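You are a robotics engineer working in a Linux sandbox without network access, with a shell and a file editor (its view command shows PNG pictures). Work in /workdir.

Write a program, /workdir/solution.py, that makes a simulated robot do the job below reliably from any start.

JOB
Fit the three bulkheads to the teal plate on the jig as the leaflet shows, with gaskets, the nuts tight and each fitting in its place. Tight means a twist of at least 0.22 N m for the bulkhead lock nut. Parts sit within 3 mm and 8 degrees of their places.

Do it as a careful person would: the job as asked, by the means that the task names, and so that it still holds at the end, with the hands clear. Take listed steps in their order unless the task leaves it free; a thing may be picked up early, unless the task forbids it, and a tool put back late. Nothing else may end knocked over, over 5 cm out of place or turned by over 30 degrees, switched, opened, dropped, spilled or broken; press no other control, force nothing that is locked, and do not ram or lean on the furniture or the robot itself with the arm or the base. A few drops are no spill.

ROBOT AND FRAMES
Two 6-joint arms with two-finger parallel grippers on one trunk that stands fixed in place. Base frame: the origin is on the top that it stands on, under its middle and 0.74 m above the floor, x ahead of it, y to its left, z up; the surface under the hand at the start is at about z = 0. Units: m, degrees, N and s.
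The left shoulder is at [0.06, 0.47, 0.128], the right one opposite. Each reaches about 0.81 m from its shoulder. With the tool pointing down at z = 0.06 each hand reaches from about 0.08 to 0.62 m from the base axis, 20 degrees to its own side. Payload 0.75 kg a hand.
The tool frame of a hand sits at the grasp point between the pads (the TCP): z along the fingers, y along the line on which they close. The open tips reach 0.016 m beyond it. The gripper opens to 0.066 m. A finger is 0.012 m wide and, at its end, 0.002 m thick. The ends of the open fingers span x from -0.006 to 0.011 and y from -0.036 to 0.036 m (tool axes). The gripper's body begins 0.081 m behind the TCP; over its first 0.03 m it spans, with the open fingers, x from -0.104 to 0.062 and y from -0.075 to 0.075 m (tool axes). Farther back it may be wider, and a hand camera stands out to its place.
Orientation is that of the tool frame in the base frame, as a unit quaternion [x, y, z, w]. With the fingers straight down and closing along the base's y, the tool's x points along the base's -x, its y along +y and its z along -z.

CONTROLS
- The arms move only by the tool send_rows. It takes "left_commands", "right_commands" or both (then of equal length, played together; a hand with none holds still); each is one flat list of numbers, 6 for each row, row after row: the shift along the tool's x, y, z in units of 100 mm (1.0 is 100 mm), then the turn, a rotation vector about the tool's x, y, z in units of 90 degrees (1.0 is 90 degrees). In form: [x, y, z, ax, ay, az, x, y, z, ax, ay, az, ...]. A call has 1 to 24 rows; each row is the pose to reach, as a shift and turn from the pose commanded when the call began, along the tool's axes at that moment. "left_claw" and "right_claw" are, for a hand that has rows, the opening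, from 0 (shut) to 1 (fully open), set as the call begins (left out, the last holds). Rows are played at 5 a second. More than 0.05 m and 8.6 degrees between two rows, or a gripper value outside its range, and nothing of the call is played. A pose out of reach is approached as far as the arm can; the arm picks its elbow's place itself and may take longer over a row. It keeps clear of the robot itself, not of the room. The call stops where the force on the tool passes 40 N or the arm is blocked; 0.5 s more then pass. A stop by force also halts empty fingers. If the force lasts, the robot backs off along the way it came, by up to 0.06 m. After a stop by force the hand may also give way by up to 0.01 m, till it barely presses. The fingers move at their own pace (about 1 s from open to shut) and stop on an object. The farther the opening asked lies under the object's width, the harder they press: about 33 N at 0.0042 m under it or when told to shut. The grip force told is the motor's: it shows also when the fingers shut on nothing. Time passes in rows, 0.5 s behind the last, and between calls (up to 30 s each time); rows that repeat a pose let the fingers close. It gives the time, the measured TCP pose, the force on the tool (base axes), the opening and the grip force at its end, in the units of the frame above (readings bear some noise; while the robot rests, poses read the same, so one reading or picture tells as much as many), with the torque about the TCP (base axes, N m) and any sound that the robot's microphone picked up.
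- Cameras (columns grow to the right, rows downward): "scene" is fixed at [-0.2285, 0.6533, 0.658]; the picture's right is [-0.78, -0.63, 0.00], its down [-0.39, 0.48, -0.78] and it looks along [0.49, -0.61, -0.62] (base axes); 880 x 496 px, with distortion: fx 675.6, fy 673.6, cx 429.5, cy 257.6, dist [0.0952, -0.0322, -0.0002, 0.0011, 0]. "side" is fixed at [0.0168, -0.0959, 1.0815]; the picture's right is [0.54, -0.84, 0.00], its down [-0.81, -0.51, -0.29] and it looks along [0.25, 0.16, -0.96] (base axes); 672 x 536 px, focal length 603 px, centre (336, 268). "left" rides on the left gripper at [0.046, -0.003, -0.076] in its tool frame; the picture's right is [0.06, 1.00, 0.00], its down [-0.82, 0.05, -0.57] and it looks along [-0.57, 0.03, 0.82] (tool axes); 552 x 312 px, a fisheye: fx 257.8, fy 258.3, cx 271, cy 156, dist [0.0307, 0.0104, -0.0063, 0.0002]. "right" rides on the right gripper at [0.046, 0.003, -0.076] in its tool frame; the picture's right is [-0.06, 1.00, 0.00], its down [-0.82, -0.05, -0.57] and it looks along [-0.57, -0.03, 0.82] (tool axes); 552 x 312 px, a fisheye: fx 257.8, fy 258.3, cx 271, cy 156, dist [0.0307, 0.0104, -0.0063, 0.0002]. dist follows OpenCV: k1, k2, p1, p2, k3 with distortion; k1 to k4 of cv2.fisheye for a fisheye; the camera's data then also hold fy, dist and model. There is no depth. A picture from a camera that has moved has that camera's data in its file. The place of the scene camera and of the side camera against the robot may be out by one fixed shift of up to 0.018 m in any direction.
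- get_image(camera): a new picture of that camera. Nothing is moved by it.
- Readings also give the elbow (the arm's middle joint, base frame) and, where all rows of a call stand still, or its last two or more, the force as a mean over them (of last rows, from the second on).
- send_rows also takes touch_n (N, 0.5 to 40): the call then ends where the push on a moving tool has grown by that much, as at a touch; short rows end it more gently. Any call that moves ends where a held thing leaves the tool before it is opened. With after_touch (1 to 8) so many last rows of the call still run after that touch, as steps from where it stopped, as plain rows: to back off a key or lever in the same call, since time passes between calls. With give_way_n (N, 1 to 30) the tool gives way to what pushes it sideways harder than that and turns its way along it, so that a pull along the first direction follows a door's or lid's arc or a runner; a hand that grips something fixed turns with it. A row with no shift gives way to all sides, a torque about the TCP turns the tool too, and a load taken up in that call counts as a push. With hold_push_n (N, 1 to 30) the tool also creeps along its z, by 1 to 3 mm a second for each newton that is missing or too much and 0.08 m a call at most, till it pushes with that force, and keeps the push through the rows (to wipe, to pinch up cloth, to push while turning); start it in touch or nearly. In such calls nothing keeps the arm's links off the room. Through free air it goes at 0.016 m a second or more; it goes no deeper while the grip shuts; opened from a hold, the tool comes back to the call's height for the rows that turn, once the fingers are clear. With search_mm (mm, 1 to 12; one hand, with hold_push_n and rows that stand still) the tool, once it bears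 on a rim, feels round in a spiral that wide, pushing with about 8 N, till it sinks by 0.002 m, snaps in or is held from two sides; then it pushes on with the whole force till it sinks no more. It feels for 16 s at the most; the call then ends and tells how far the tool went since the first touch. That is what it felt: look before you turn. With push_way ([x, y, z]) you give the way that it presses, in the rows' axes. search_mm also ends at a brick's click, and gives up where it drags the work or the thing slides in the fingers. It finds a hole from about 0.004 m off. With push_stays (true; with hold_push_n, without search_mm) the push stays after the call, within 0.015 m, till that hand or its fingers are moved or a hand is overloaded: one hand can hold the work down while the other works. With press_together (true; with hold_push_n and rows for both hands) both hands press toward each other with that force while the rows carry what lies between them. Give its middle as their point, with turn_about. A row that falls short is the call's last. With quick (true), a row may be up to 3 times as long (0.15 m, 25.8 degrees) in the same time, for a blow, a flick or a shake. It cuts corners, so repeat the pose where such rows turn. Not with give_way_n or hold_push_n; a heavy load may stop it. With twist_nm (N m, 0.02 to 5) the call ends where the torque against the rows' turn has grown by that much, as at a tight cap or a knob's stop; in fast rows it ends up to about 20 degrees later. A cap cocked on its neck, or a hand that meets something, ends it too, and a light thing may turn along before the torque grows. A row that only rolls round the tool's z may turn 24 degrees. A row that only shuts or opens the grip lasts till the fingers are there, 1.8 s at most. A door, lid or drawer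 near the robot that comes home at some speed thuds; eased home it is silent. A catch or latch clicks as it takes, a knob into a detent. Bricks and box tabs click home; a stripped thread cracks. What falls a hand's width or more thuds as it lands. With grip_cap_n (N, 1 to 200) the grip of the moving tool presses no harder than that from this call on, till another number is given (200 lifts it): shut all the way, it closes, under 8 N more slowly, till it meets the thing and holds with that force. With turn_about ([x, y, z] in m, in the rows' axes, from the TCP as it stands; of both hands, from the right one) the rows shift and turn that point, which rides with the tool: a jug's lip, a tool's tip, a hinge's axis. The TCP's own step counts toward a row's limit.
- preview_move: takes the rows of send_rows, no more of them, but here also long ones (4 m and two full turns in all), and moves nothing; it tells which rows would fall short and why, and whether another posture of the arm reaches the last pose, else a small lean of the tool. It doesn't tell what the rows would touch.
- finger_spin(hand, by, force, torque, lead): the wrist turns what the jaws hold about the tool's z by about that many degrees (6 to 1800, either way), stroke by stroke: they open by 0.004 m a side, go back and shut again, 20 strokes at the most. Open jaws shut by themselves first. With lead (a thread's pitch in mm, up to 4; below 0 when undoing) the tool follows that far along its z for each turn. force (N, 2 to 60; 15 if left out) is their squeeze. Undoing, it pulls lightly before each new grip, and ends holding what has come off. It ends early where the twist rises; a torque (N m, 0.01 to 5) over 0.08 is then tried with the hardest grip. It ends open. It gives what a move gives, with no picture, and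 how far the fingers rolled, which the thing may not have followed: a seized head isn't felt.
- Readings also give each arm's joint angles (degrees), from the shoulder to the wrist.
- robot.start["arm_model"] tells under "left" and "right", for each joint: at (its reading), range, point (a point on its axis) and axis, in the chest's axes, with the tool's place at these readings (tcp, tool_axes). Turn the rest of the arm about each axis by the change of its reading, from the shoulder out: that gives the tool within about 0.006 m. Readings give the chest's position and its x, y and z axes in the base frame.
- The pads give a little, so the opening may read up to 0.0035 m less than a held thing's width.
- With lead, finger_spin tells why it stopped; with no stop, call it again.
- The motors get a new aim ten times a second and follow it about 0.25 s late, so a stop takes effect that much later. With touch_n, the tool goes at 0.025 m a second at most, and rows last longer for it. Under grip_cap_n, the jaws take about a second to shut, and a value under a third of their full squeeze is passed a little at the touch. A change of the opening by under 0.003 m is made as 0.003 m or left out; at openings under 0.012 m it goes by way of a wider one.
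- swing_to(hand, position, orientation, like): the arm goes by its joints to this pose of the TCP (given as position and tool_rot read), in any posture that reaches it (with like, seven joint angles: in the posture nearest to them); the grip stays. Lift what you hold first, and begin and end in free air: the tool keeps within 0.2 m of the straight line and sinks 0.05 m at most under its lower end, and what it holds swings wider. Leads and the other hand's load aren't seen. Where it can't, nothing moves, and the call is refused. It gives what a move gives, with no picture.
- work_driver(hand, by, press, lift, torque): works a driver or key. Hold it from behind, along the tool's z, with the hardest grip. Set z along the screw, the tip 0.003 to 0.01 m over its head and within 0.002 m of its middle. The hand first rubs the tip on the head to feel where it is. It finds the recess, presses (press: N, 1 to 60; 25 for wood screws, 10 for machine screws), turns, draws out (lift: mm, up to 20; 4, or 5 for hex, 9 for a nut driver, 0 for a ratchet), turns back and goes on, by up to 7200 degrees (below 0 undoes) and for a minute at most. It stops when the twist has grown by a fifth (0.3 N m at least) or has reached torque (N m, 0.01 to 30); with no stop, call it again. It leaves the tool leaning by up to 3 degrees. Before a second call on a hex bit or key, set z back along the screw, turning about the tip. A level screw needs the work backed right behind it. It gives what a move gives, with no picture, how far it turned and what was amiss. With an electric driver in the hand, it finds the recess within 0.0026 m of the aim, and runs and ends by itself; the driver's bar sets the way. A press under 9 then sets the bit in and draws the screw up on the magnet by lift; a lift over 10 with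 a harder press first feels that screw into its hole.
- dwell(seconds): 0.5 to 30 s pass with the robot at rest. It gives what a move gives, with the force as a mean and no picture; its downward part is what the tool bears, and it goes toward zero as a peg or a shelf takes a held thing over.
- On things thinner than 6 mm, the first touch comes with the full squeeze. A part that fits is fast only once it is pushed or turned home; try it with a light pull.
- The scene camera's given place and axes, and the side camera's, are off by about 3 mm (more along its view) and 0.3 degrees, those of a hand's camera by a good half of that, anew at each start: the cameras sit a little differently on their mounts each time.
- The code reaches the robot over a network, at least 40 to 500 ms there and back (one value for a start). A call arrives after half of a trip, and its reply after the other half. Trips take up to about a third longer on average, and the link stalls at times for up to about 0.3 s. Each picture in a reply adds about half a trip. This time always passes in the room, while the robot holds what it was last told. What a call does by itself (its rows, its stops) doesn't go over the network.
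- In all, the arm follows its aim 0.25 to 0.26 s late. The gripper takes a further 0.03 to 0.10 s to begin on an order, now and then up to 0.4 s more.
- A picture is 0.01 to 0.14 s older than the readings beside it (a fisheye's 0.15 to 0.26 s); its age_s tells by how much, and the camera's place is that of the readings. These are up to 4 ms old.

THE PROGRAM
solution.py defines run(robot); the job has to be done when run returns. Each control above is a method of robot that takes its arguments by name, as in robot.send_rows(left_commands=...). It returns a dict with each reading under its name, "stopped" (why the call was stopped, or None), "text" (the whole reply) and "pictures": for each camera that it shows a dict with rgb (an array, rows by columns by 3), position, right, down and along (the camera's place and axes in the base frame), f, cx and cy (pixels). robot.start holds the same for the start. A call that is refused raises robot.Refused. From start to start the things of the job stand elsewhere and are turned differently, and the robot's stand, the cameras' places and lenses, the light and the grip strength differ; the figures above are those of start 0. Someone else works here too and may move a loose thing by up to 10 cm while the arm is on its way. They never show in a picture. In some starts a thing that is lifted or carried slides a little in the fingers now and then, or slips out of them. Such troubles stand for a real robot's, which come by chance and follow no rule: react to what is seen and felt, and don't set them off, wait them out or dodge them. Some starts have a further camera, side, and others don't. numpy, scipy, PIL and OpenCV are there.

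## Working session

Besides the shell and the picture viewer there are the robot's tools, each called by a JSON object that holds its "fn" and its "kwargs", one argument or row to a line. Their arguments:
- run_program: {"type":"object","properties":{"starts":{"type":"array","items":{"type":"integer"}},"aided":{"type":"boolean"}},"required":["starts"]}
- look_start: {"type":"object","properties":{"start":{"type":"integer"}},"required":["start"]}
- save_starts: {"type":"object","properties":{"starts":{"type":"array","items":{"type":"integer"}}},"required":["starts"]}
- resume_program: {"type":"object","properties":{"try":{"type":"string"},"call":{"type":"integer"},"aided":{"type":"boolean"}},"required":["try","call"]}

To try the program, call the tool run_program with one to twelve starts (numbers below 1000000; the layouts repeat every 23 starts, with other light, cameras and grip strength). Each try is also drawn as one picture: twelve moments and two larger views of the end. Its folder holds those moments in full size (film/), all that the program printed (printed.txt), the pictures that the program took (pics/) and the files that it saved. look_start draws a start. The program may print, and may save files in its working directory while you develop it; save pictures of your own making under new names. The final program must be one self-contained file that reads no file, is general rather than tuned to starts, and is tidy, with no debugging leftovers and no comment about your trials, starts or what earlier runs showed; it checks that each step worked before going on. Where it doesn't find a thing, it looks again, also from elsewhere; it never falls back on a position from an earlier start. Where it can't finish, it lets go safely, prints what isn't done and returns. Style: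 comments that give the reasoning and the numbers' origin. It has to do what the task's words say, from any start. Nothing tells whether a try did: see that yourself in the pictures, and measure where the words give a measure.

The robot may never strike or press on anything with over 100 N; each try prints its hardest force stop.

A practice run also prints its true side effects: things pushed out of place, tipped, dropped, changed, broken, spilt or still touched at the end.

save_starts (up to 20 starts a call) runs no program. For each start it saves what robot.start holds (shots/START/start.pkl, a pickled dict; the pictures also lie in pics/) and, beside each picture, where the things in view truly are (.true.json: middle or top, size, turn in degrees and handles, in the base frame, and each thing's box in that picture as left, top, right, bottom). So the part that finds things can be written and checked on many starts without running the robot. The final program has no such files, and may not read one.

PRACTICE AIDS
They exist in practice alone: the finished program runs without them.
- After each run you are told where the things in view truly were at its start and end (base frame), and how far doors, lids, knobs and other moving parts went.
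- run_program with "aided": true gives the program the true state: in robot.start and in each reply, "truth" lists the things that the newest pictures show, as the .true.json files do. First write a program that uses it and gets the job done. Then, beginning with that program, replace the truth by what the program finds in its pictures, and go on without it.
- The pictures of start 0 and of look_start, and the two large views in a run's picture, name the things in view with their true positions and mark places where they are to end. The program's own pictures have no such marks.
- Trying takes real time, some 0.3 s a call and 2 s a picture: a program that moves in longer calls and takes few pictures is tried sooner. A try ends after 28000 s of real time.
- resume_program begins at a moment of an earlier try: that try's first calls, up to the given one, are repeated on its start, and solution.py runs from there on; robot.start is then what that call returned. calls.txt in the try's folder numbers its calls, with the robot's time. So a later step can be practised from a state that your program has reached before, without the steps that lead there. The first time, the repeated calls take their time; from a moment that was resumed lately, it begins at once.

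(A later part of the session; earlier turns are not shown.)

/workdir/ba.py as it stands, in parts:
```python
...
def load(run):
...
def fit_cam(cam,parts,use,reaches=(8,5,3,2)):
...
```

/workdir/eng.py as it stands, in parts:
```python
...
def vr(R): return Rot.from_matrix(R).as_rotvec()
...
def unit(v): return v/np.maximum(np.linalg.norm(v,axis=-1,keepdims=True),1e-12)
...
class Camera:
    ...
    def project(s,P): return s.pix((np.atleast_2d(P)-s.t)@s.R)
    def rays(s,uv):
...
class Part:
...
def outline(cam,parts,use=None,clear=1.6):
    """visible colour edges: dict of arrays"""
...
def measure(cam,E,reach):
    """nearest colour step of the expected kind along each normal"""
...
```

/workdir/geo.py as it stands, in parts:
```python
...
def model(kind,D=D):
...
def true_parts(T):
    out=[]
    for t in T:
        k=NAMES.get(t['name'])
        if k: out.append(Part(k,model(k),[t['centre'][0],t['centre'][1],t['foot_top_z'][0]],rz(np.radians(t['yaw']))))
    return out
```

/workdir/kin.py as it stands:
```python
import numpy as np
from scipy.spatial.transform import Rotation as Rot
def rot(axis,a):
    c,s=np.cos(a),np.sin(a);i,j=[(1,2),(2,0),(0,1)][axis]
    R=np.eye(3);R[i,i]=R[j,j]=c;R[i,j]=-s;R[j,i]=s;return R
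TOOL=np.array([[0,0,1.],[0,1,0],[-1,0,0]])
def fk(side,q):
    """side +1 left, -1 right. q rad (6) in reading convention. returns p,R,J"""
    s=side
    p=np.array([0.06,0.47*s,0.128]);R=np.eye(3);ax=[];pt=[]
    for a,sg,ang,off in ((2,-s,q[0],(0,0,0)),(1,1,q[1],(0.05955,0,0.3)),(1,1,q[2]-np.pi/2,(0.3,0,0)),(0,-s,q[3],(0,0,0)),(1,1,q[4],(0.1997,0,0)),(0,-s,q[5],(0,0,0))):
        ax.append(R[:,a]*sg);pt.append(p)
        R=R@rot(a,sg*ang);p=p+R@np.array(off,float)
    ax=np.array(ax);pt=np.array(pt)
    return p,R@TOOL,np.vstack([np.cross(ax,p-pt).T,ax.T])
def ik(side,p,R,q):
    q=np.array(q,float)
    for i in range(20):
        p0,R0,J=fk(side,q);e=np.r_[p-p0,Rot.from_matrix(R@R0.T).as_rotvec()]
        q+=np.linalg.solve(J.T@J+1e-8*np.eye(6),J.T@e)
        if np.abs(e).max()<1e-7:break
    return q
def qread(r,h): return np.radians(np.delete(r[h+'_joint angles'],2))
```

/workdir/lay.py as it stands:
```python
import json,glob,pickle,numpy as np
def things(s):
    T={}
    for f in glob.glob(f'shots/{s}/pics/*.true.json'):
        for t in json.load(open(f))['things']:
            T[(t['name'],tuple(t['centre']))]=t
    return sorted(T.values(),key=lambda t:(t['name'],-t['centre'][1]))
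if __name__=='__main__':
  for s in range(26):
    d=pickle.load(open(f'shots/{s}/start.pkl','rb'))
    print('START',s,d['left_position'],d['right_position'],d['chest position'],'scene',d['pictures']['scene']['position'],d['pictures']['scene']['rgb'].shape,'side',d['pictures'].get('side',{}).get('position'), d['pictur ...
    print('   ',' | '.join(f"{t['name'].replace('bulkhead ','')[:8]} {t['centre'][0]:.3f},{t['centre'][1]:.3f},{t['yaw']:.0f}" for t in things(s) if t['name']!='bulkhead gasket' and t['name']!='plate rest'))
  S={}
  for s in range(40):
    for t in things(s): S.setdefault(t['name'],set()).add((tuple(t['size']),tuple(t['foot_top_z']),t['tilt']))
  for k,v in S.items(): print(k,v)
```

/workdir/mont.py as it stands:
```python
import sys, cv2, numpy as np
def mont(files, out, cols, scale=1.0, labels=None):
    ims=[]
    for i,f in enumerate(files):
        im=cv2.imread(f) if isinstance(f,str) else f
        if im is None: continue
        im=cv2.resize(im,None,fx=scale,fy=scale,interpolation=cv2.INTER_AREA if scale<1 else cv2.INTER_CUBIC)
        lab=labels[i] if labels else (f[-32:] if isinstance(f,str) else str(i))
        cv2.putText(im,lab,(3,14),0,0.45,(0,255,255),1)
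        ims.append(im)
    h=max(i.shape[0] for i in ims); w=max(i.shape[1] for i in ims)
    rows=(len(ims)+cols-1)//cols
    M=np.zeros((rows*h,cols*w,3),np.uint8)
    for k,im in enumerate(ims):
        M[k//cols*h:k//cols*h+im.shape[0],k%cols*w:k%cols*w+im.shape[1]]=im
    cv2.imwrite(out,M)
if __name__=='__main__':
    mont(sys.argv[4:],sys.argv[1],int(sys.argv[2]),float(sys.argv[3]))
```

```bash
cd /workdir; cat > an2.py <<'E'
import pickle,numpy as np,sys
from kin import *
from eng import *
np.set_printoptions(precision=2,suppress=True,linewidth=190)
def gravity(s,q):
    # torque of point masses about the joints
    p,R,J=fk(s,q);r1=q[1];a=q[1]+q[2]-np.pi/2
    e=0.3*np.sin(r1)+0.06*np.cos(r1);f=0.3*np.cos(a);t=np.hypot(*(p[:2]-[0.06,0.47*s]))-e-f
    return np.array([e,f,t])
for st in (0,3,5):
  hand,parts=pickle.load(open(f'runs/005_start{st}/ba.pkl','rb'))
  L=pickle.load(open(f'runs/005_start{st}/log.pkl','rb'))
  for h,s in(('left',1),('right',-1)):
    play=np.zeros(6);prev=None;PL=[];B=np.radians(0.2);settled=[]
    for tag,hh,c,r in L:
        if tag=='pic':
            if hh==h: PL.append(play.copy());settled.append(lt!='move')
            continue
        lt=tag
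        q=ik(s,np.array(r[h+'_position']),Rot.from_quat(r[h+'_tool_rot']).as_matrix(),qread(r,h))
        if prev is not None: play=np.clip(play+(q-prev),-B,B)
        prev=q
    A=[];Y=[];Wt=[];EE=[]
    for c,pl,ok in zip([c for c in hand if c.name==h],PL,settled):
        if not ok or np.sqrt(np.trace(c.cov[:3,:3]))>0.0012 or np.median(np.abs(c.res))>0.4: continue
        r=c.read;p=np.array(r[h+'_position']);R=Rot.from_quat(r[h+'_tool_rot']).as_matrix();q=ik(s,p,R,qread(r,h))
        dR=c.R@c.R0.T;e=np.r_[c.t+dR@(p-c.t0)-p,vr(dR)];J=fk(s,q)[2];g=gravity(s,q)
        T=np.zeros((6,6));T[:3,:3]=R;T[3:,3:]=R
        A.append(np.c_[J,T,J*pl/B,J[:,1]*(g[0]+0.6*g[1])/0.3,J[:,2]*g[1]/0.3,J[:,4]*g[2]/0.1,np.eye(6)]);Y.append(e);EE.append(np.r_[R.T@e[:3]*1e3,np.degrees(R.T@e[3:])])
    A=np.array(A);Y=np.array(Y);w=np.r_[[1/.0003]*3,[1/.001]*3]
    print(st,h,len(A),'tool-frame err',np.mean(EE,0),'sd',np.std(EE,0))
    for name,pr in dict(joints=[.05]*6+[1e-6]*6+[.01]*6+[1e-6]*9,jt=[.05]*6+[.005]*3+[.05]*3+[.01]*6+[1e-6]*9,jts=[.02]*6+[.005]*3+[.05]*3+[.01]*6+[.01]*3+[1e-6]*6,all=[.02]*6+[.005]*3+[.05]*3+[.01]*6+[.01]*3+[.003]*6).items():
        M=(A*w[None,:,None]).reshape(-1,A.shape[2]);y=(Y*w).ravel();x=np.linalg.solve(M.T@M+np.diag(1/np.array(pr)**2),M.T@y);res=Y-A@x
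        print('   ',name,'res',res[:,:3].std(0)*1e3,np.degrees(res[:,3:].std(0)),'j',np.degrees(x[:6]),'tool',(x[6:9]*1e3).round(1),np.degrees(x[9:12]),*(('play',np.degrees(x[12:18]),'sag',np.degrees(x[18:21])) if name=='jts' else ()))
E
python3 an2.py
```

```text
0 left 36 tool-frame err [-1.6   4.73  1.48 -0.56  0.27  1.77] sd [1.89 0.99 0.29 0.36 0.31 0.03]
    joints res [1.35 0.78 0.23] [0.07 0.05 0.04] j [-0.51 -0.07  0.39 -0.04  0.46 -2.28] tool [-0.  0.  0.] [ 0. -0.  0.]
    jt res [0.31 0.52 0.26] [0.04 0.05 0.03] j [-0.39  0.19 -0.19  0.04  0.76 -1.08] tool [-0.4  2.4  1.1] [-0.04 -0.07  1.08]
    jts res [0.3  0.52 0.21] [0.04 0.05 0.03] j [-0.39  0.31 -0.25  0.05  0.7  -0.3 ] tool [-0.4  2.5  0.7] [-0.04 -0.08  1.87] play [-0.01 -0.01 -0.01  0.01  0.01 -0.01] sag [-0.09  0.11 -0.11]
    all res [0.19 0.19 0.2 ] [0.04 0.03 0.02] j [-0.01 -0.05  0.2   0.13  0.64 -0.25] tool [-0.1  2.2 -0.6] [-0.02 -0.09  1.54]
0 right 34 tool-frame err [-2.19  5.38 -1.8  -0.34 -1.54  0.16] sd [3.18 2.43 0.42 0.86 0.57 0.14]
    joints res [0.52 0.78 0.34] [0.07 0.12 0.05] j [ 0.75 -0.33  0.2  -0.57 -1.69  1.01] tool [-0. -0. -0.] [0. 0. 0.]
    jt res [0.42 0.66 0.3 ] [0.07 0.1  0.05] j [ 0.77 -0.21  0.44 -0.49 -2.07  0.5 ] tool [-0.1 -0.5 -2.3] [ 0.11 -0.01  0.5 ]
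    jts res [0.42 0.66 0.3 ] [0.07 0.1  0.05] j [ 0.77 -0.31 -0.11 -0.49 -2.08  0.14] tool [-0.1 -0.4 -2.3] [ 0.11 -0.    0.87] play [-0.   -0.01 -0.01  0.01 -0.03  0.01] sag [ 0.08  0.58 -0.03]
    all res [0.26 0.27 0.26] [0.05 0.07 0.05] j [ 0.09  0.16 -0.07 -0.46 -1.85  0.03] tool [-0.2 -0.4 -4. ] [ 0.08 -0.01  0.18]
3 left 36 tool-frame err [-1.11 -1.05  3.29  0.17  0.02 -2.55] sd [1.05 0.58 0.49 0.12 0.22 0.09]
    joints res [0.61 0.85 0.46] [0.11 0.12 0.07] j [-0.05  0.27  0.26  0.22 -0.69  2.49] tool [-0. -0. -0.] [-0. -0. -0.]
    jt res [0.32 0.36 0.43] [0.08 0.12 0.06] j [ 0.05  0.06  0.16  0.36 -0.38  1.28] tool [-1.7  0.2  2. ] [-0.12 -0.12 -1.28]
    jts res [0.32 0.36 0.41] [0.08 0.11 0.06] j [ 0.04 -0.03 -0.07  0.37 -0.36  0.35] tool [-1.7  0.2  2.2] [-0.13 -0.12 -2.21] play [ 0.01 -0.01 -0.04  0.01 -0.02 -0.04] sag [ 0.07  0.22 -0.03]
    all res [0.3  0.29 0.4 ] [0.07 0.1  0.06] j [-0.13  0.27 -0.35  0.33 -0.06  0.26] tool [-1.9  0.3  0.6] [-0.16 -0.08 -1.66]
3 right 36 tool-frame err [-0.1   3.27 -0.98 -0.32 -1.03 -0.62] sd [2.84 1.24 0.52 0.8  0.32 0.15]
    joints res [0.6  0.79 0.42] [0.08 0.07 0.08] j [ 0.73 -0.08 -0.06 -0.86 -0.93  0.19] tool [-0. -0. -0.] [-0.  0.  0.]
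    jt res [0.55 0.5  0.4 ] [0.06 0.06 0.08] j [ 0.82  0.03  0.34 -0.89 -1.4   0.14] tool [-0.5 -0.5 -3. ] [-0.06  0.03  0.14]
    jts res [0.54 0.51 0.36] [0.07 0.06 0.08] j [ 0.82 -0.1   0.66 -0.89 -1.39  0.04] tool [-0.6 -0.5 -2.9] [-0.06  0.02  0.24] play [-0.   -0.01 -0.02  0.02 -0.02 -0.02] sag [ 0.11 -0.34 -0.09]
    all res [0.31 0.19 0.36] [0.05 0.06 0.08] j [ 0.26  0.48  0.34 -0.81 -1.28 -0.  ] tool [-0.7 -0.5 -3.1] [-0.06  0.05 -0.02]
5 left 36 tool-frame err [-0.46 -0.87 -0.99 -1.1  -1.59 -1.79] sd [0.72 0.8  0.72 0.93 1.08 0.34]
    joints res [0.81 0.46 0.39] [0.06 0.07 0.05] j [ 1.07  0.3  -0.62 -2.4   0.47  3.15] tool [ 0. -0. -0.] [-0.  0. -0.]
    jt res [0.31 0.2  0.39] [0.07 0.06 0.06] j [ 0.97  0.29  0.02 -2.4  -0.18  1.52] tool [ 0.7 -1.  -3.3] [-0.04  0.01 -1.52]
    jts res [0.32 0.2  0.39] [0.07 0.06 0.05] j [ 0.97  0.25  0.27 -2.39 -0.18  0.42] tool [ 0.6 -1.  -3.3] [-0.05  0.01 -2.62] play [-0.01  0.   -0.01  0.01 -0.   -0.01] sag [ 0.04 -0.26 -0.11]
    all res [0.21 0.15 0.39] [0.06 0.04 0.04] j [ 0.77 -0.09  0.31 -2.24 -0.08  0.37] tool [ 0.6 -0.8 -3. ] [-0.04  0.04 -2.32]
5 right 36 tool-frame err [-3.    0.01  2.62  1.5  -0.38 -0.35] sd [1.91 1.16 0.4  0.54 0.93 0.48]
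    joints res [1.48 1.12 0.86] [0.06 0.08 0.04] j [ 0.42  0.96 -1.04 -1.82  0.86  0.38] tool [-0.  0. -0.] [-0.  0.  0.]
    jt res [0.31 0.41 0.51] [0.05 0.07 0.04] j [ 0.32  0.46 -0.35 -1.8   0.74  0.13] tool [-1.9  2.7  0.6] [-0.03 -0.04  0.13]
    jts res [0.3  0.38 0.32] [0.05 0.08 0.03] j [ 0.32  0.84  0.56 -1.82  0.67  0.04] tool [-1.8  2.7 -0.1] [-0.06 -0.03  0.23] play [ 0.   -0.01 -0.01  0.01  0.    0.01] sag [-0.27 -0.89 -0.22]
    all res [0.25 0.25 0.27] [0.04 0.07 0.03] j [ 0.67  0.11  0.77 -1.9   0.74  0.06] tool [-1.7  2.6  0.4] [-0.04 -0.05  0.4 ]
```

```bash
cd /workdir; cat kin.py > solution.py; cat >> solution.py <<'E'
import pickle
def down(yaw, pitch=0, roll=0):
    return (Rot.from_euler('z',yaw,degrees=True)*Rot.from_euler('y',180+pitch,degrees=True)*Rot.from_euler('x',roll,degrees=True)).as_matrix()
LOG=[]
def run(robot):
    st=robot.start
    cmd={h:[np.array(st[h+'_position']),Rot.from_quat(st[h+'_tool_rot']).as_matrix()] for h in('left','right')}
    LOG.append(('start',None,None,st))
    def move(h,p,R,tag='move',hold=0,**kw):
        p0,R0=cmd[h]; d=R0.T@(np.array(p)-p0); rv=Rot.from_matrix(R0.T@R).as_rotvec(degrees=True)
        n=int(max(1,np.ceil(np.linalg.norm(d)/0.03),np.ceil(np.linalg.norm(rv)/8)))
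        rows=[]
        for i in list(range(1,n+1))+[n]*hold: rows+=list(d*i/n*10)+list(rv*i/n/90)
        r=robot.send_rows(**{h+'_commands':[float(x) for x in rows]},**kw)
        cmd[h]=[np.array(p,float),R]
        r.pop('truth',None)
        LOG.append((tag,h,cmd[h],r))
        if r['stopped']: print(r['stopped'])
        return r
    def dwell(h,tag='dwell',s=0.5):
        r=robot.dwell(seconds=s); r.pop('truth',None); LOG.append((tag,h,cmd[h],r))
    def pic(c):
        dwell(c);r=robot.get_image(camera=c); LOG.append(('pic',c,None,r)); return r
    move('left',[0.3,0.42,0.22],down(0)); move('right',[0.3,-0.42,0.22],down(0))
    move('left',[0.21,0.08,0.16],down(0))
    r=move('left',[0.21,0.08,0.08],down(0),'big')
    for i in range(8): dwell('left','creep',1.0)
    q=ik(1,*cmd['left'],qread(r,'left'))
    for j in range(6):
        for sg in [1]*6+[-1]*12+[1]*6:
            q[j]+=np.radians(0.4 if j in(1,2) else 0.2)*sg
            move('left',*fk(1,q)[:2],tag=f'j{j}')
    move('left',[0.25,0.15,0.2],down(0))
    # leaflet
    move('left',[0.43,0.02,0.12],down(0,-25)); pic('left')
    move('left',[0.25,0.15,0.2],down(0))
    move('left',[0.3,0.42,0.22],down(0))
    move('right',[0.42,-0.5,0.2],down(0))
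    for g in (1,.75,.5,.25,0):
        move('right',*cmd['right'],hold=3,right_claw=g); pic('right')
    move('right',*cmd['right'],hold=3,right_claw=1)
    for (x,y) in ((0.399,-0.355),(0.349,-0.161),(0.184,-0.183)):
        for yaw in (0,50,100):
            a=np.radians(yaw)
            for d in (0.05,0.09):
                p=[x-d*np.cos(a),y-d*np.sin(a)]
                move('right',[*cmd['right'][0][:2],0.17],cmd['right'][1]);move('right',p+[0.17],down(yaw));move('right',p+[0.125],down(yaw,-20));pic('right')
    move('right',[*cmd['right'][0][:2],0.2],cmd['right'][1])
    pickle.dump(LOG,open('log.pkl','wb'))
E
```

```text
(no output)
```

{"fn": "run_program", "kwargs": {
  "starts": [23]
}}

```text
start 23: the program ran to its end; ended at 251 s after 270 calls; force stops 0; side effects: none; picture: runs/006_start23/film.png
truly, at the start (base frame, m): bulkhead plate middle [0.364, 0.324, 0.024], turned -64.0 degrees; small bulkhead middle [0.01, 0.125, 0.016], turned -156.0 degrees; bulkhead gasket middle [0.362, 0.123, 0.019], turned -88.0 degrees; small bulkhead middle [0.187, 0.31, 0.016], turned -119.0 degrees; bulkhead gasket middle [0.364, 0.053, 0.019], turned -88.0 degrees; small bulkhead middle [0.098, 0.31, 0.016], turned -115.0 degrees; bulkhead gasket middle [0.367, -0.017, 0.019], turned -88.0 degrees; drain valve middle [0.399, -0.355, 0.044], turned 83.0 degrees; overflow pipe middle [0.184, -0.183, 0.048], turned 125.0 degrees; return barb middle [0.349, -0.161, 0.037], turned -87.0 degrees; bulkhead lock nut middle [0.151, -0.275, 0.008], turned 119.0 degrees; bulkhead lock nut middle [0.096, 0.011, 0.008], turned -59.0 degrees; bulkhead lock nut middle [0.259, -0.427, 0.008], turned 154.0 degrees; plate rest middle [0.364,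 0.324, 0.01], turned -64.0 degrees; bulkhead leaflet middle [0.577, 0.162, 0.133], turned -86.0 degrees; gasket board middle [0.364, 0.053, 0.009], turned -88.0 degrees
truly, at the end (base frame, m): bulkhead plate middle [0.364, 0.324, 0.024], turned -64.0 degrees; small bulkhead middle [0.01, 0.125, 0.016], turned -156.0 degrees; bulkhead gasket middle [0.362, 0.123, 0.019], turned -88.0 degrees; small bulkhead middle [0.187, 0.31, 0.016], turned -119.0 degrees; bulkhead gasket middle [0.364, 0.053, 0.019], turned -88.0 degrees; small bulkhead middle [0.098, 0.31, 0.016], turned -115.0 degrees; bulkhead gasket middle [0.367, -0.017, 0.019], turned -88.0 degrees; drain valve middle [0.399, -0.355, 0.044], turned 83.0 degrees; overflow pipe middle [0.184, -0.183, 0.048], turned 125.0 degrees; return barb middle [0.349, -0.161, 0.037], turned -87.0 degrees; bulkhead lock nut middle [0.151, -0.275, 0.008], turned 119.0 degrees; bulkhead lock nut middle [0.096, 0.011, 0.008], turned -59.0 degrees; bulkhead lock nut middle [0.259, -0.427, 0.008], turned 154.0 degrees; fitting board middle [0.275, -0.23, 0.014], turned -90.0 degrees; plate rest middle [0.364, 0.324, 0.01], turned -64.0 degrees; bulkhead leaflet middle [0.577, 0.162, 0.133], turned -86.0 degrees
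```

```bash
cd /workdir; python3 -c "import matplotlib" ; cat > plot.py <<'E'
import numpy as np,cv2
def plot(series,title,W=600,H=260):
    im=np.full((H,W,3),255,np.uint8);lo=min(np.min(s) for s in series);hi=max(np.max(s) for s in series)+1e-9
    cols=[(0,0,0),(0,0,255),(0,160,0),(255,0,0),(0,160,200),(200,0,200),(120,120,120)]
    Y=lambda v:H-12-(v-lo)/(hi-lo)*(H-30)
    for v in np.linspace(lo,hi,5): cv2.line(im,(40,int(Y(v))),(W,int(Y(v))),(220,220,220));cv2.putText(im,f'{v:.2f}',(0,int(Y(v))),0,0.35,(0,0,0))
    for s,c in zip(series,cols):
        p=np.c_[np.linspace(45,W-5,len(s)),Y(np.array(s))].astype(np.int32);cv2.polylines(im,[p],False,c,1,cv2.LINE_AA)
        for u in p: cv2.circle(im,tuple(u),2,c,-1)
    cv2.putText(im,title,(200,12),0,0.45,(0,0,0));return im
E
python3 - <<'E'
import pickle,numpy as np,cv2
from kin import *
from plot import plot
from mont import mont
np.set_printoptions(precision=2,suppress=True,linewidth=170)
L=pickle.load(open('runs/006_start23/log.pkl','rb'));h='left';s=1
def qq(r): return ik(s,np.array(r[h+'_position']),Rot.from_quat(r[h+'_tool_rot']).as_matrix(),qread(r,h))
for tag,hh,c,r in L:
    if tag in('big','creep'): q=qq(r);print(r['t'],(np.array(r[h+'_position'])-c[0])*1e3,np.degrees(ik(s,*c,q)-q),r[h+'_contact_force'])
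ims=[]
for j in range(6):
    Q=np.degrees([qq(r) for tag,hh,c,r in L if tag==f'j{j}']);C=np.degrees([ik(s,*c,qq(r)) for tag,hh,c,r in L if tag==f'j{j}'])
    ims.append(plot([C[:,j]-C[-1,j]]+[Q[:,k]-C[-1,k] for k in [j]+[k for k in (1,2,4) if k!=j]],f'joint {j}: cmd black, read red, others'))
mont(ims,'v/a.png',3,1,['']*6)
P=[r['pictures'][hh]['rgb'][...,::-1] for tag,hh,c,r in L if tag=='pic']
mont([P[0][::-1,::-1].copy()]+[p.copy() for p in P[1:6]]+[p.copy() for p in P[6::2]],'v/b.png',3,1.1)
E
```

```text
9.1 [ 1.8 -0.6  7.8] [ 0.02  0.74  0.5   0.4  -0.6  -0.36] [1.6, -2.8, 4.2]
10.6 [ 1.8 -0.2  6.4] [ 0.02  0.64  0.36  0.45 -0.47 -0.38] [0.2, -1.5, 4.5]
12.2 [1.7 0.1 5.7] [ 0.03  0.64  0.21  0.45 -0.33 -0.38] [0.4, 0.3, 4.0]
13.7 [1.7 0.3 5.3] [ 0.14  0.6   0.19  0.21 -0.35 -0.17] [0.0, -0.4, 3.9]
15.2 [1.5 0.4 5.2] [ 0.12  0.62  0.14  0.21 -0.32 -0.2 ] [0.0, -0.3, 2.8]
16.8 [1.5 0.6 4.8] [ 0.11  0.56  0.15  0.26 -0.37 -0.22] [0.7, 0.7, 3.3]
18.3 [1.5 0.6 4.3] [ 0.11  0.52  0.1   0.26 -0.29 -0.22] [-0.5, 0.5, 2.7]
19.9 [1.5 0.7 4.1] [ 0.11  0.52  0.06  0.26 -0.24 -0.22] [-0.2, 1.2, 1.6]
21.4 [1.4 0.8 3.8] [ 0.08  0.46  0.09  0.3  -0.32 -0.15] [-1.1, 1.5, 2.9]Traceback (most recent call last):
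  File "<string>", line 1, in <module>
    import matplotlib
ModuleNotFoundError: No module named 'matplotlib'
```

View /workdir/v/a.png

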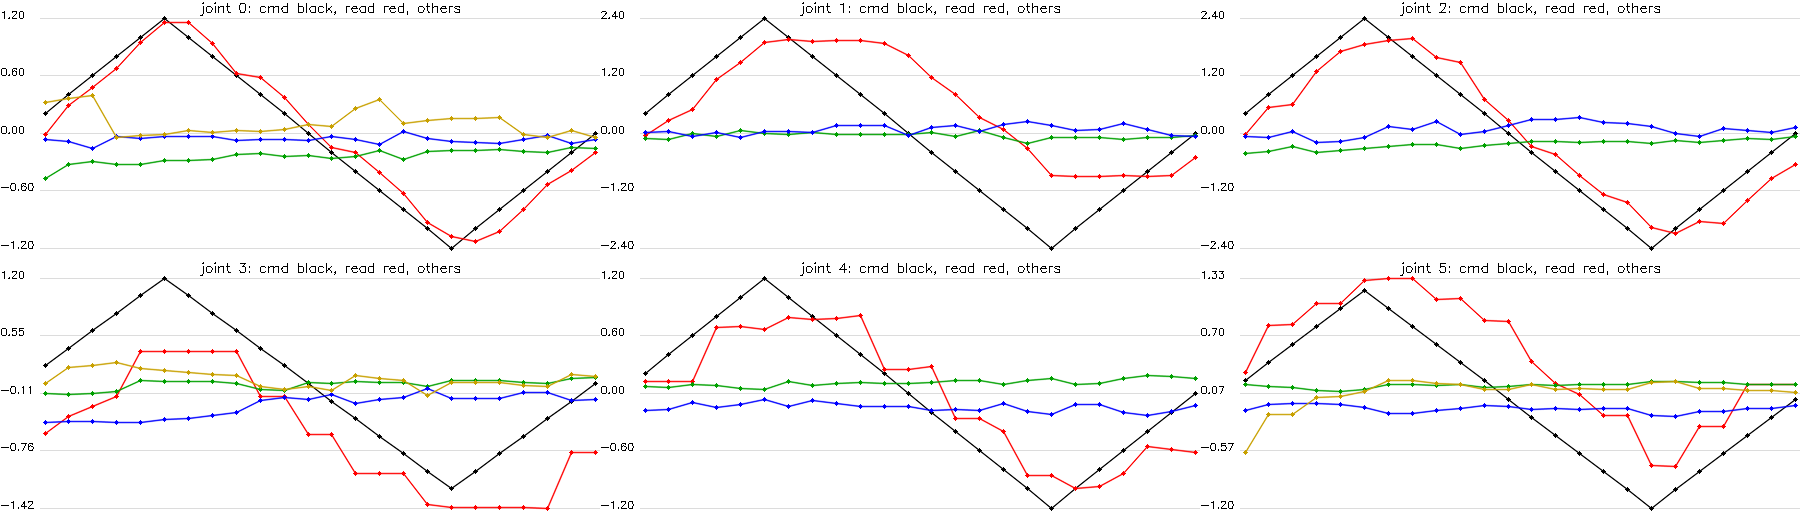

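View /workdir/v/b.png

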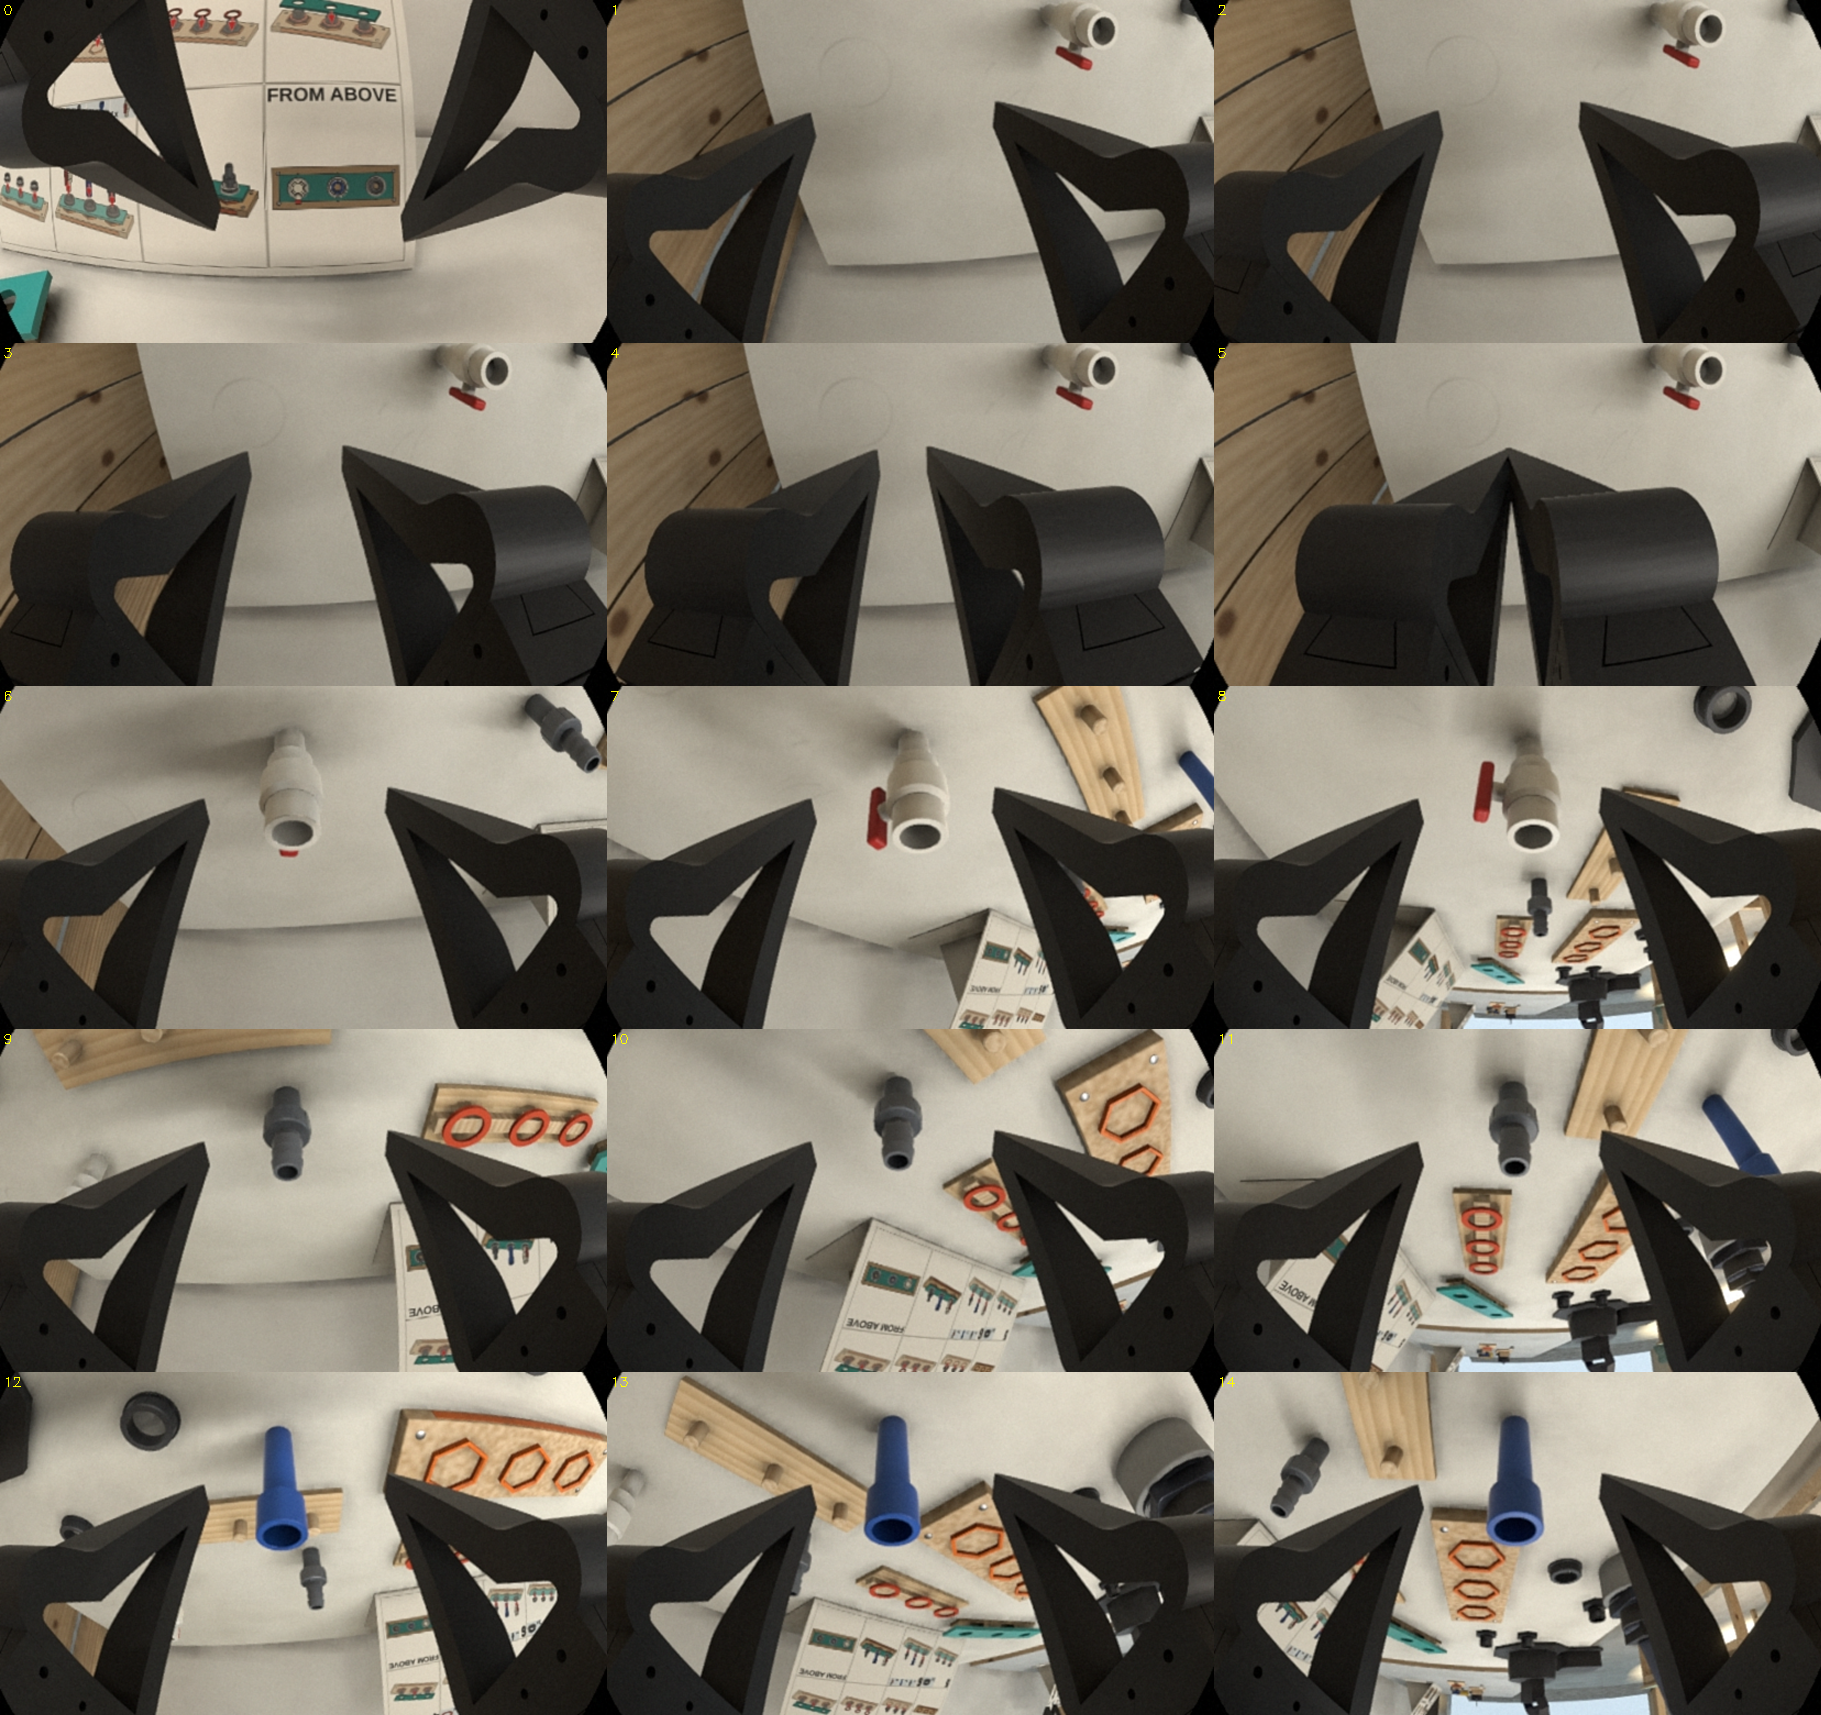

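```bash
cd /workdir; cat > prof.py <<'E'
from ba import *
cams=load('runs/006_start23')
T={ (t['name'],tuple(np.round(t['centre'],2))):t for t in things(0)+things(23)}
parts=true_parts(T.values());parts.append(Part('jig',model('jig'),[.208,.0503,0],rz(-np.pi/2)))
use=[p for p in parts if p.kind in('gasket','plate','bulkhead','nut','jig','fboard')]
m=cams[1].img.mean(2);m=cv2.erode((np.percentile([c.img.mean(2) for c in cams[6:]],90,axis=0)>90).astype(np.uint8),np.ones((11,11),np.uint8))>0
from kin import fk,ik,qread
A=[];Y=[];Wt=[]
def des(c):
    r=c.read;h='right';p=np.array(r[h+'_position']);R=Rot.from_quat(r[h+'_tool_rot']).as_matrix();q=ik(-1,p,R,qread(r,h));J=fk(-1,q)[2]
    T=np.zeros((6,6));T[:3,:3]=R;T[3:,3:]=R;M=np.c_[J,T];M[:3]+=np.cross(M[3:].T,c.t0-p).T;return M
for c in cams[6:]: c.mask=m
for rep in range(3):
  H=np.diag(1/np.array([.03]*6+[.003]*3+[.004]*3)**2);b=np.zeros(12)
  for c in cams[12:]:
    fit_cam(c,parts,use);M=measure(c,outline(c,parts,use),2);r,g,W=rows(c,M,parts);J=-np.c_[g,np.cross(W-c.t,g)]
    print(len(r),np.median(np.abs(r)).round(2),end='; ')
    if np.median(np.abs(r))>0.35 or len(r)<150: continue
    I=np.linalg.inv(np.linalg.inv(J.T@J/1.0)+np.diag([.0004**2]*3+[.001**2]*3));a=des(c);e=np.r_[c.t-c.t0,vr(c.R@c.R0.T)];H+=a.T@I@a;b+=a.T@I@e
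  x=np.linalg.solve(H,b);print(np.degrees(x[:6]),x[6:9]*1e3)
  for c in cams[1:]:
    e=des(c)@x;c.t=c.t0+e[:3];c.R=rv(e[3:])@c.R0
pickle.dump((cams,parts),open('prof.pkl','wb'))
E
python3 prof.py; python3 - <<'E'
from ba import *
cams,parts=pickle.load(open('prof.pkl','rb'))
ims=[]
for kind,idx in(('valve',(7,11)),('barb',(13,17)),('pipe',(19,))):
    p=[p for p in parts if p.kind==kind][0]
    for i in idx:
        c=cams[i];v=unit((c.t-p.t)*[1,1,0]);u=np.array([-v[1],v[0],0]);res=0.0002
        U,Z=np.meshgrid(np.arange(-.036,.036,res),np.arange(.115,-.015,-res))
        uv=c.project(p.t+U.reshape(-1,1)*u+Z.reshape(-1,1)*[0,0,1]).astype(np.float32)
        im=cv2.remap(c.rgb,uv[:,0].reshape(U.shape),uv[:,1].reshape(U.shape),cv2.INTER_CUBIC)[...,::-1].copy()
        for z in range(0,101,10): y=int((115-z)*5);cv2.line(im,(0,y),(25,y),(0,0,255));cv2.putText(im,str(z),(26,y+4),0,.4,(0,0,255));cv2.line(im,(335,y),(360,y),(0,0,255))
        for x in range(-30,31,10): cv2.line(im,(180+x*5,630),(180+x*5,650),(0,0,255))
        ims.append(im);print(kind,np.degrees(np.arctan2(c.t[2]-.05,np.linalg.norm((c.t-p.t)[:2]))))
mont(ims,'v/a.png',5)
E
```

```text
205 0.18; 208 0.21; 295 0.25; 320 0.2; 697 0.26; 768 0.25; 475 0.24; 426 0.25; 553 0.22; 647 0.26; 720 0.22; 756 0.25; [ 0.91 -0.29  0.19 -0.46 -1.71  1.04] [-0.24  2.08 -0.99]
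204 0.17; 209 0.21; 295 0.26; 319 0.19; 696 0.26; 769 0.25; 476 0.24; 426 0.25; 551 0.22; 647 0.26; 720 0.21; 756 0.25; [ 0.91 -0.29  0.19 -0.47 -1.71  1.04] [-0.24  2.08 -1.  ]
205 0.18; 206 0.21; 294 0.26; 319 0.19; 697 0.27; 768 0.25; 476 0.24; 425 0.25; 552 0.22; 647 0.26; 720 0.21; 756 0.25; [ 0.9  -0.29  0.2  -0.46 -1.72  1.04] [-0.25  2.09 -1.  ]
valve 39.463078218263774
valve 40.93469356016425
barb 38.15931258196303
barb 39.88863653872324
pipe 39.919689098017095
```

View /workdir/v/a.png

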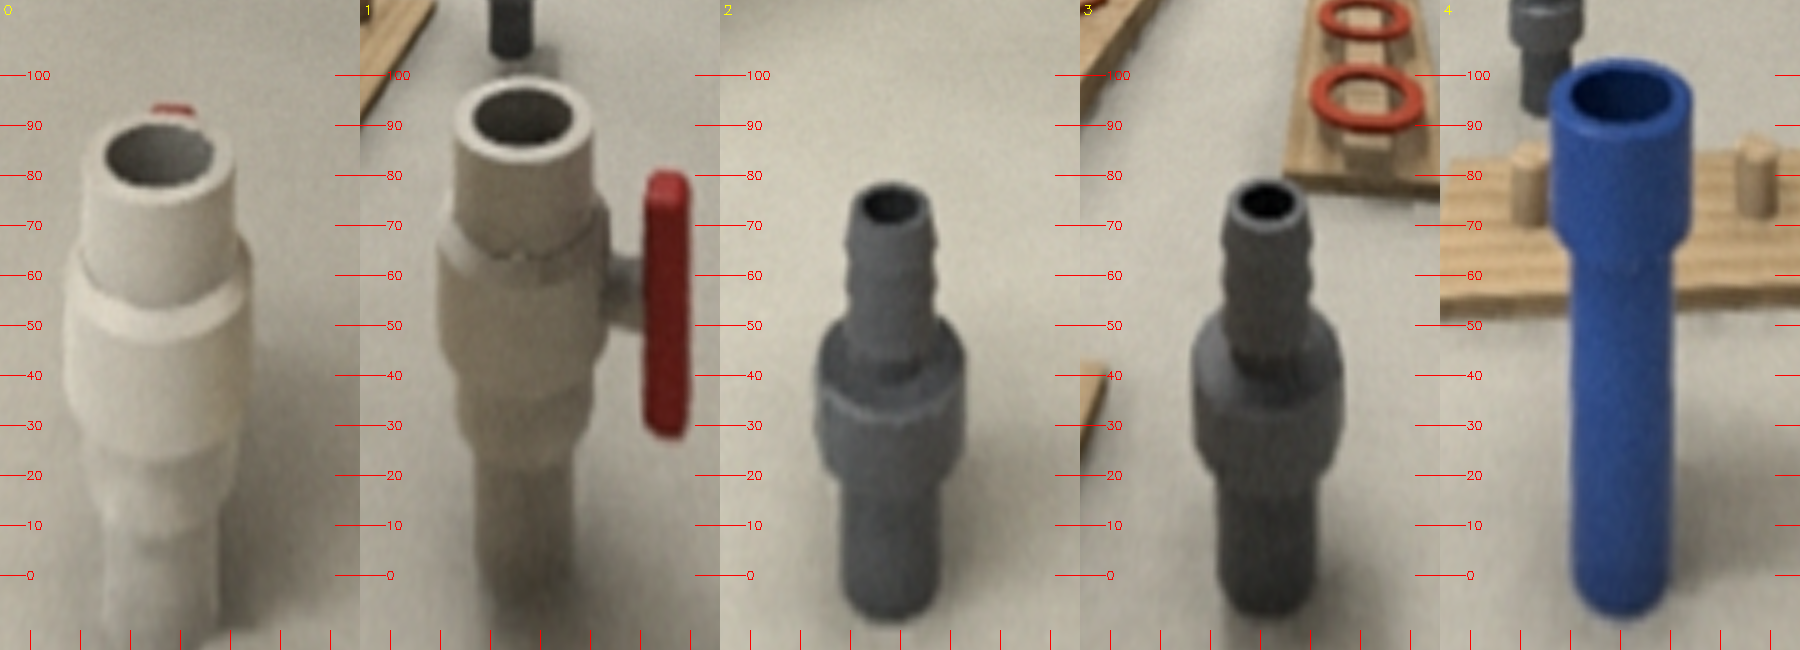

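```bash
cd /workdir; cat > fing.py <<'E'
import pickle,numpy as np,cv2
from eng import *
from mont import mont
from scipy.optimize import least_squares
np.set_printoptions(precision=2,suppress=True,linewidth=170)
V=[]
def add(p,r,h,grp):
    c=Camera(p);R=Rot.from_quat(r[h+'_tool_rot']).as_matrix();c.t=R.T@(c.t-r[h+'_position']);c.R=R.T@c.R;c.t0=c.t.copy();c.R0=c.R.copy();c.gap=r[h+'_finger_gap'];c.grp=grp;c.h_=h;V.append(c)
L=pickle.load(open('runs/006_start23/log.pkl','rb'));k=0
for tag,h,c,r in L:
    if tag=='pic':
        if 1<=k<=5: add(r['pictures'][h],last,h,0)
        k+=1
    else: last=r
print([c.gap for c in V])
n=1
for s in range(40):
    d=pickle.load(open(f'shots/{s}/start.pkl','rb'))
    for h in('left','right'): add(d['pictures'][h],d,h,n);n+=1
for h in ('left','right'):
    print(h,np.mean([c.t for c in V[5:] if c.h_==h],0)*1e3,np.std([c.t for c in V[5:] if c.h_==h],0)*1e3,np.degrees(np.std([vr(c.R) for c in V[5:] if c.h_==h],0)),np.std([np.r_[c.f,c.c] for c in V[5:] if c.h_==h],0))
# hand picked pixels in views 0 (open) of +y finger and -y finger
c=V[0]
def tri(a,b):
    d1=c.rays(a)[0];d2=c.rays(b)[0]*[1,-1,1];o1=c.t;o2=c.t*[1,-1,1]
    t=np.linalg.lstsq(np.c_[d1,-d2],o2-o1,rcond=None)[0];return (o1+d1*t[0]+o2+d2*t[1])/2-[0,c.gap/2,0]
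im=cv2.resize(c.rgb[...,::-1],None,fx=2,fy=2,interpolation=cv2.INTER_CUBIC)
c2=V[3];im2=cv2.resize(c2.rgb[...,::-1],None,fx=2,fy=2,interpolation=cv2.INTER_CUBIC)
cv2.imwrite('v/a.png',np.vstack([im,im2]))
pickle.dump(V,open('fing.pkl','wb'))
E
python3 fing.py
```

```text
[0.0659, 0.05, 0.033, 0.017, 0.0]
left [ 46.5   -2.76 -76.53] [0.49 0.59 0.14] [0.08 0.08 0.05] [0. 0. 0. 0.]
right [ 46.44   2.86 -75.91] [0.2  0.16 0.2 ] [0.08 0.07 0.06] [0. 0. 0. 0.]
```

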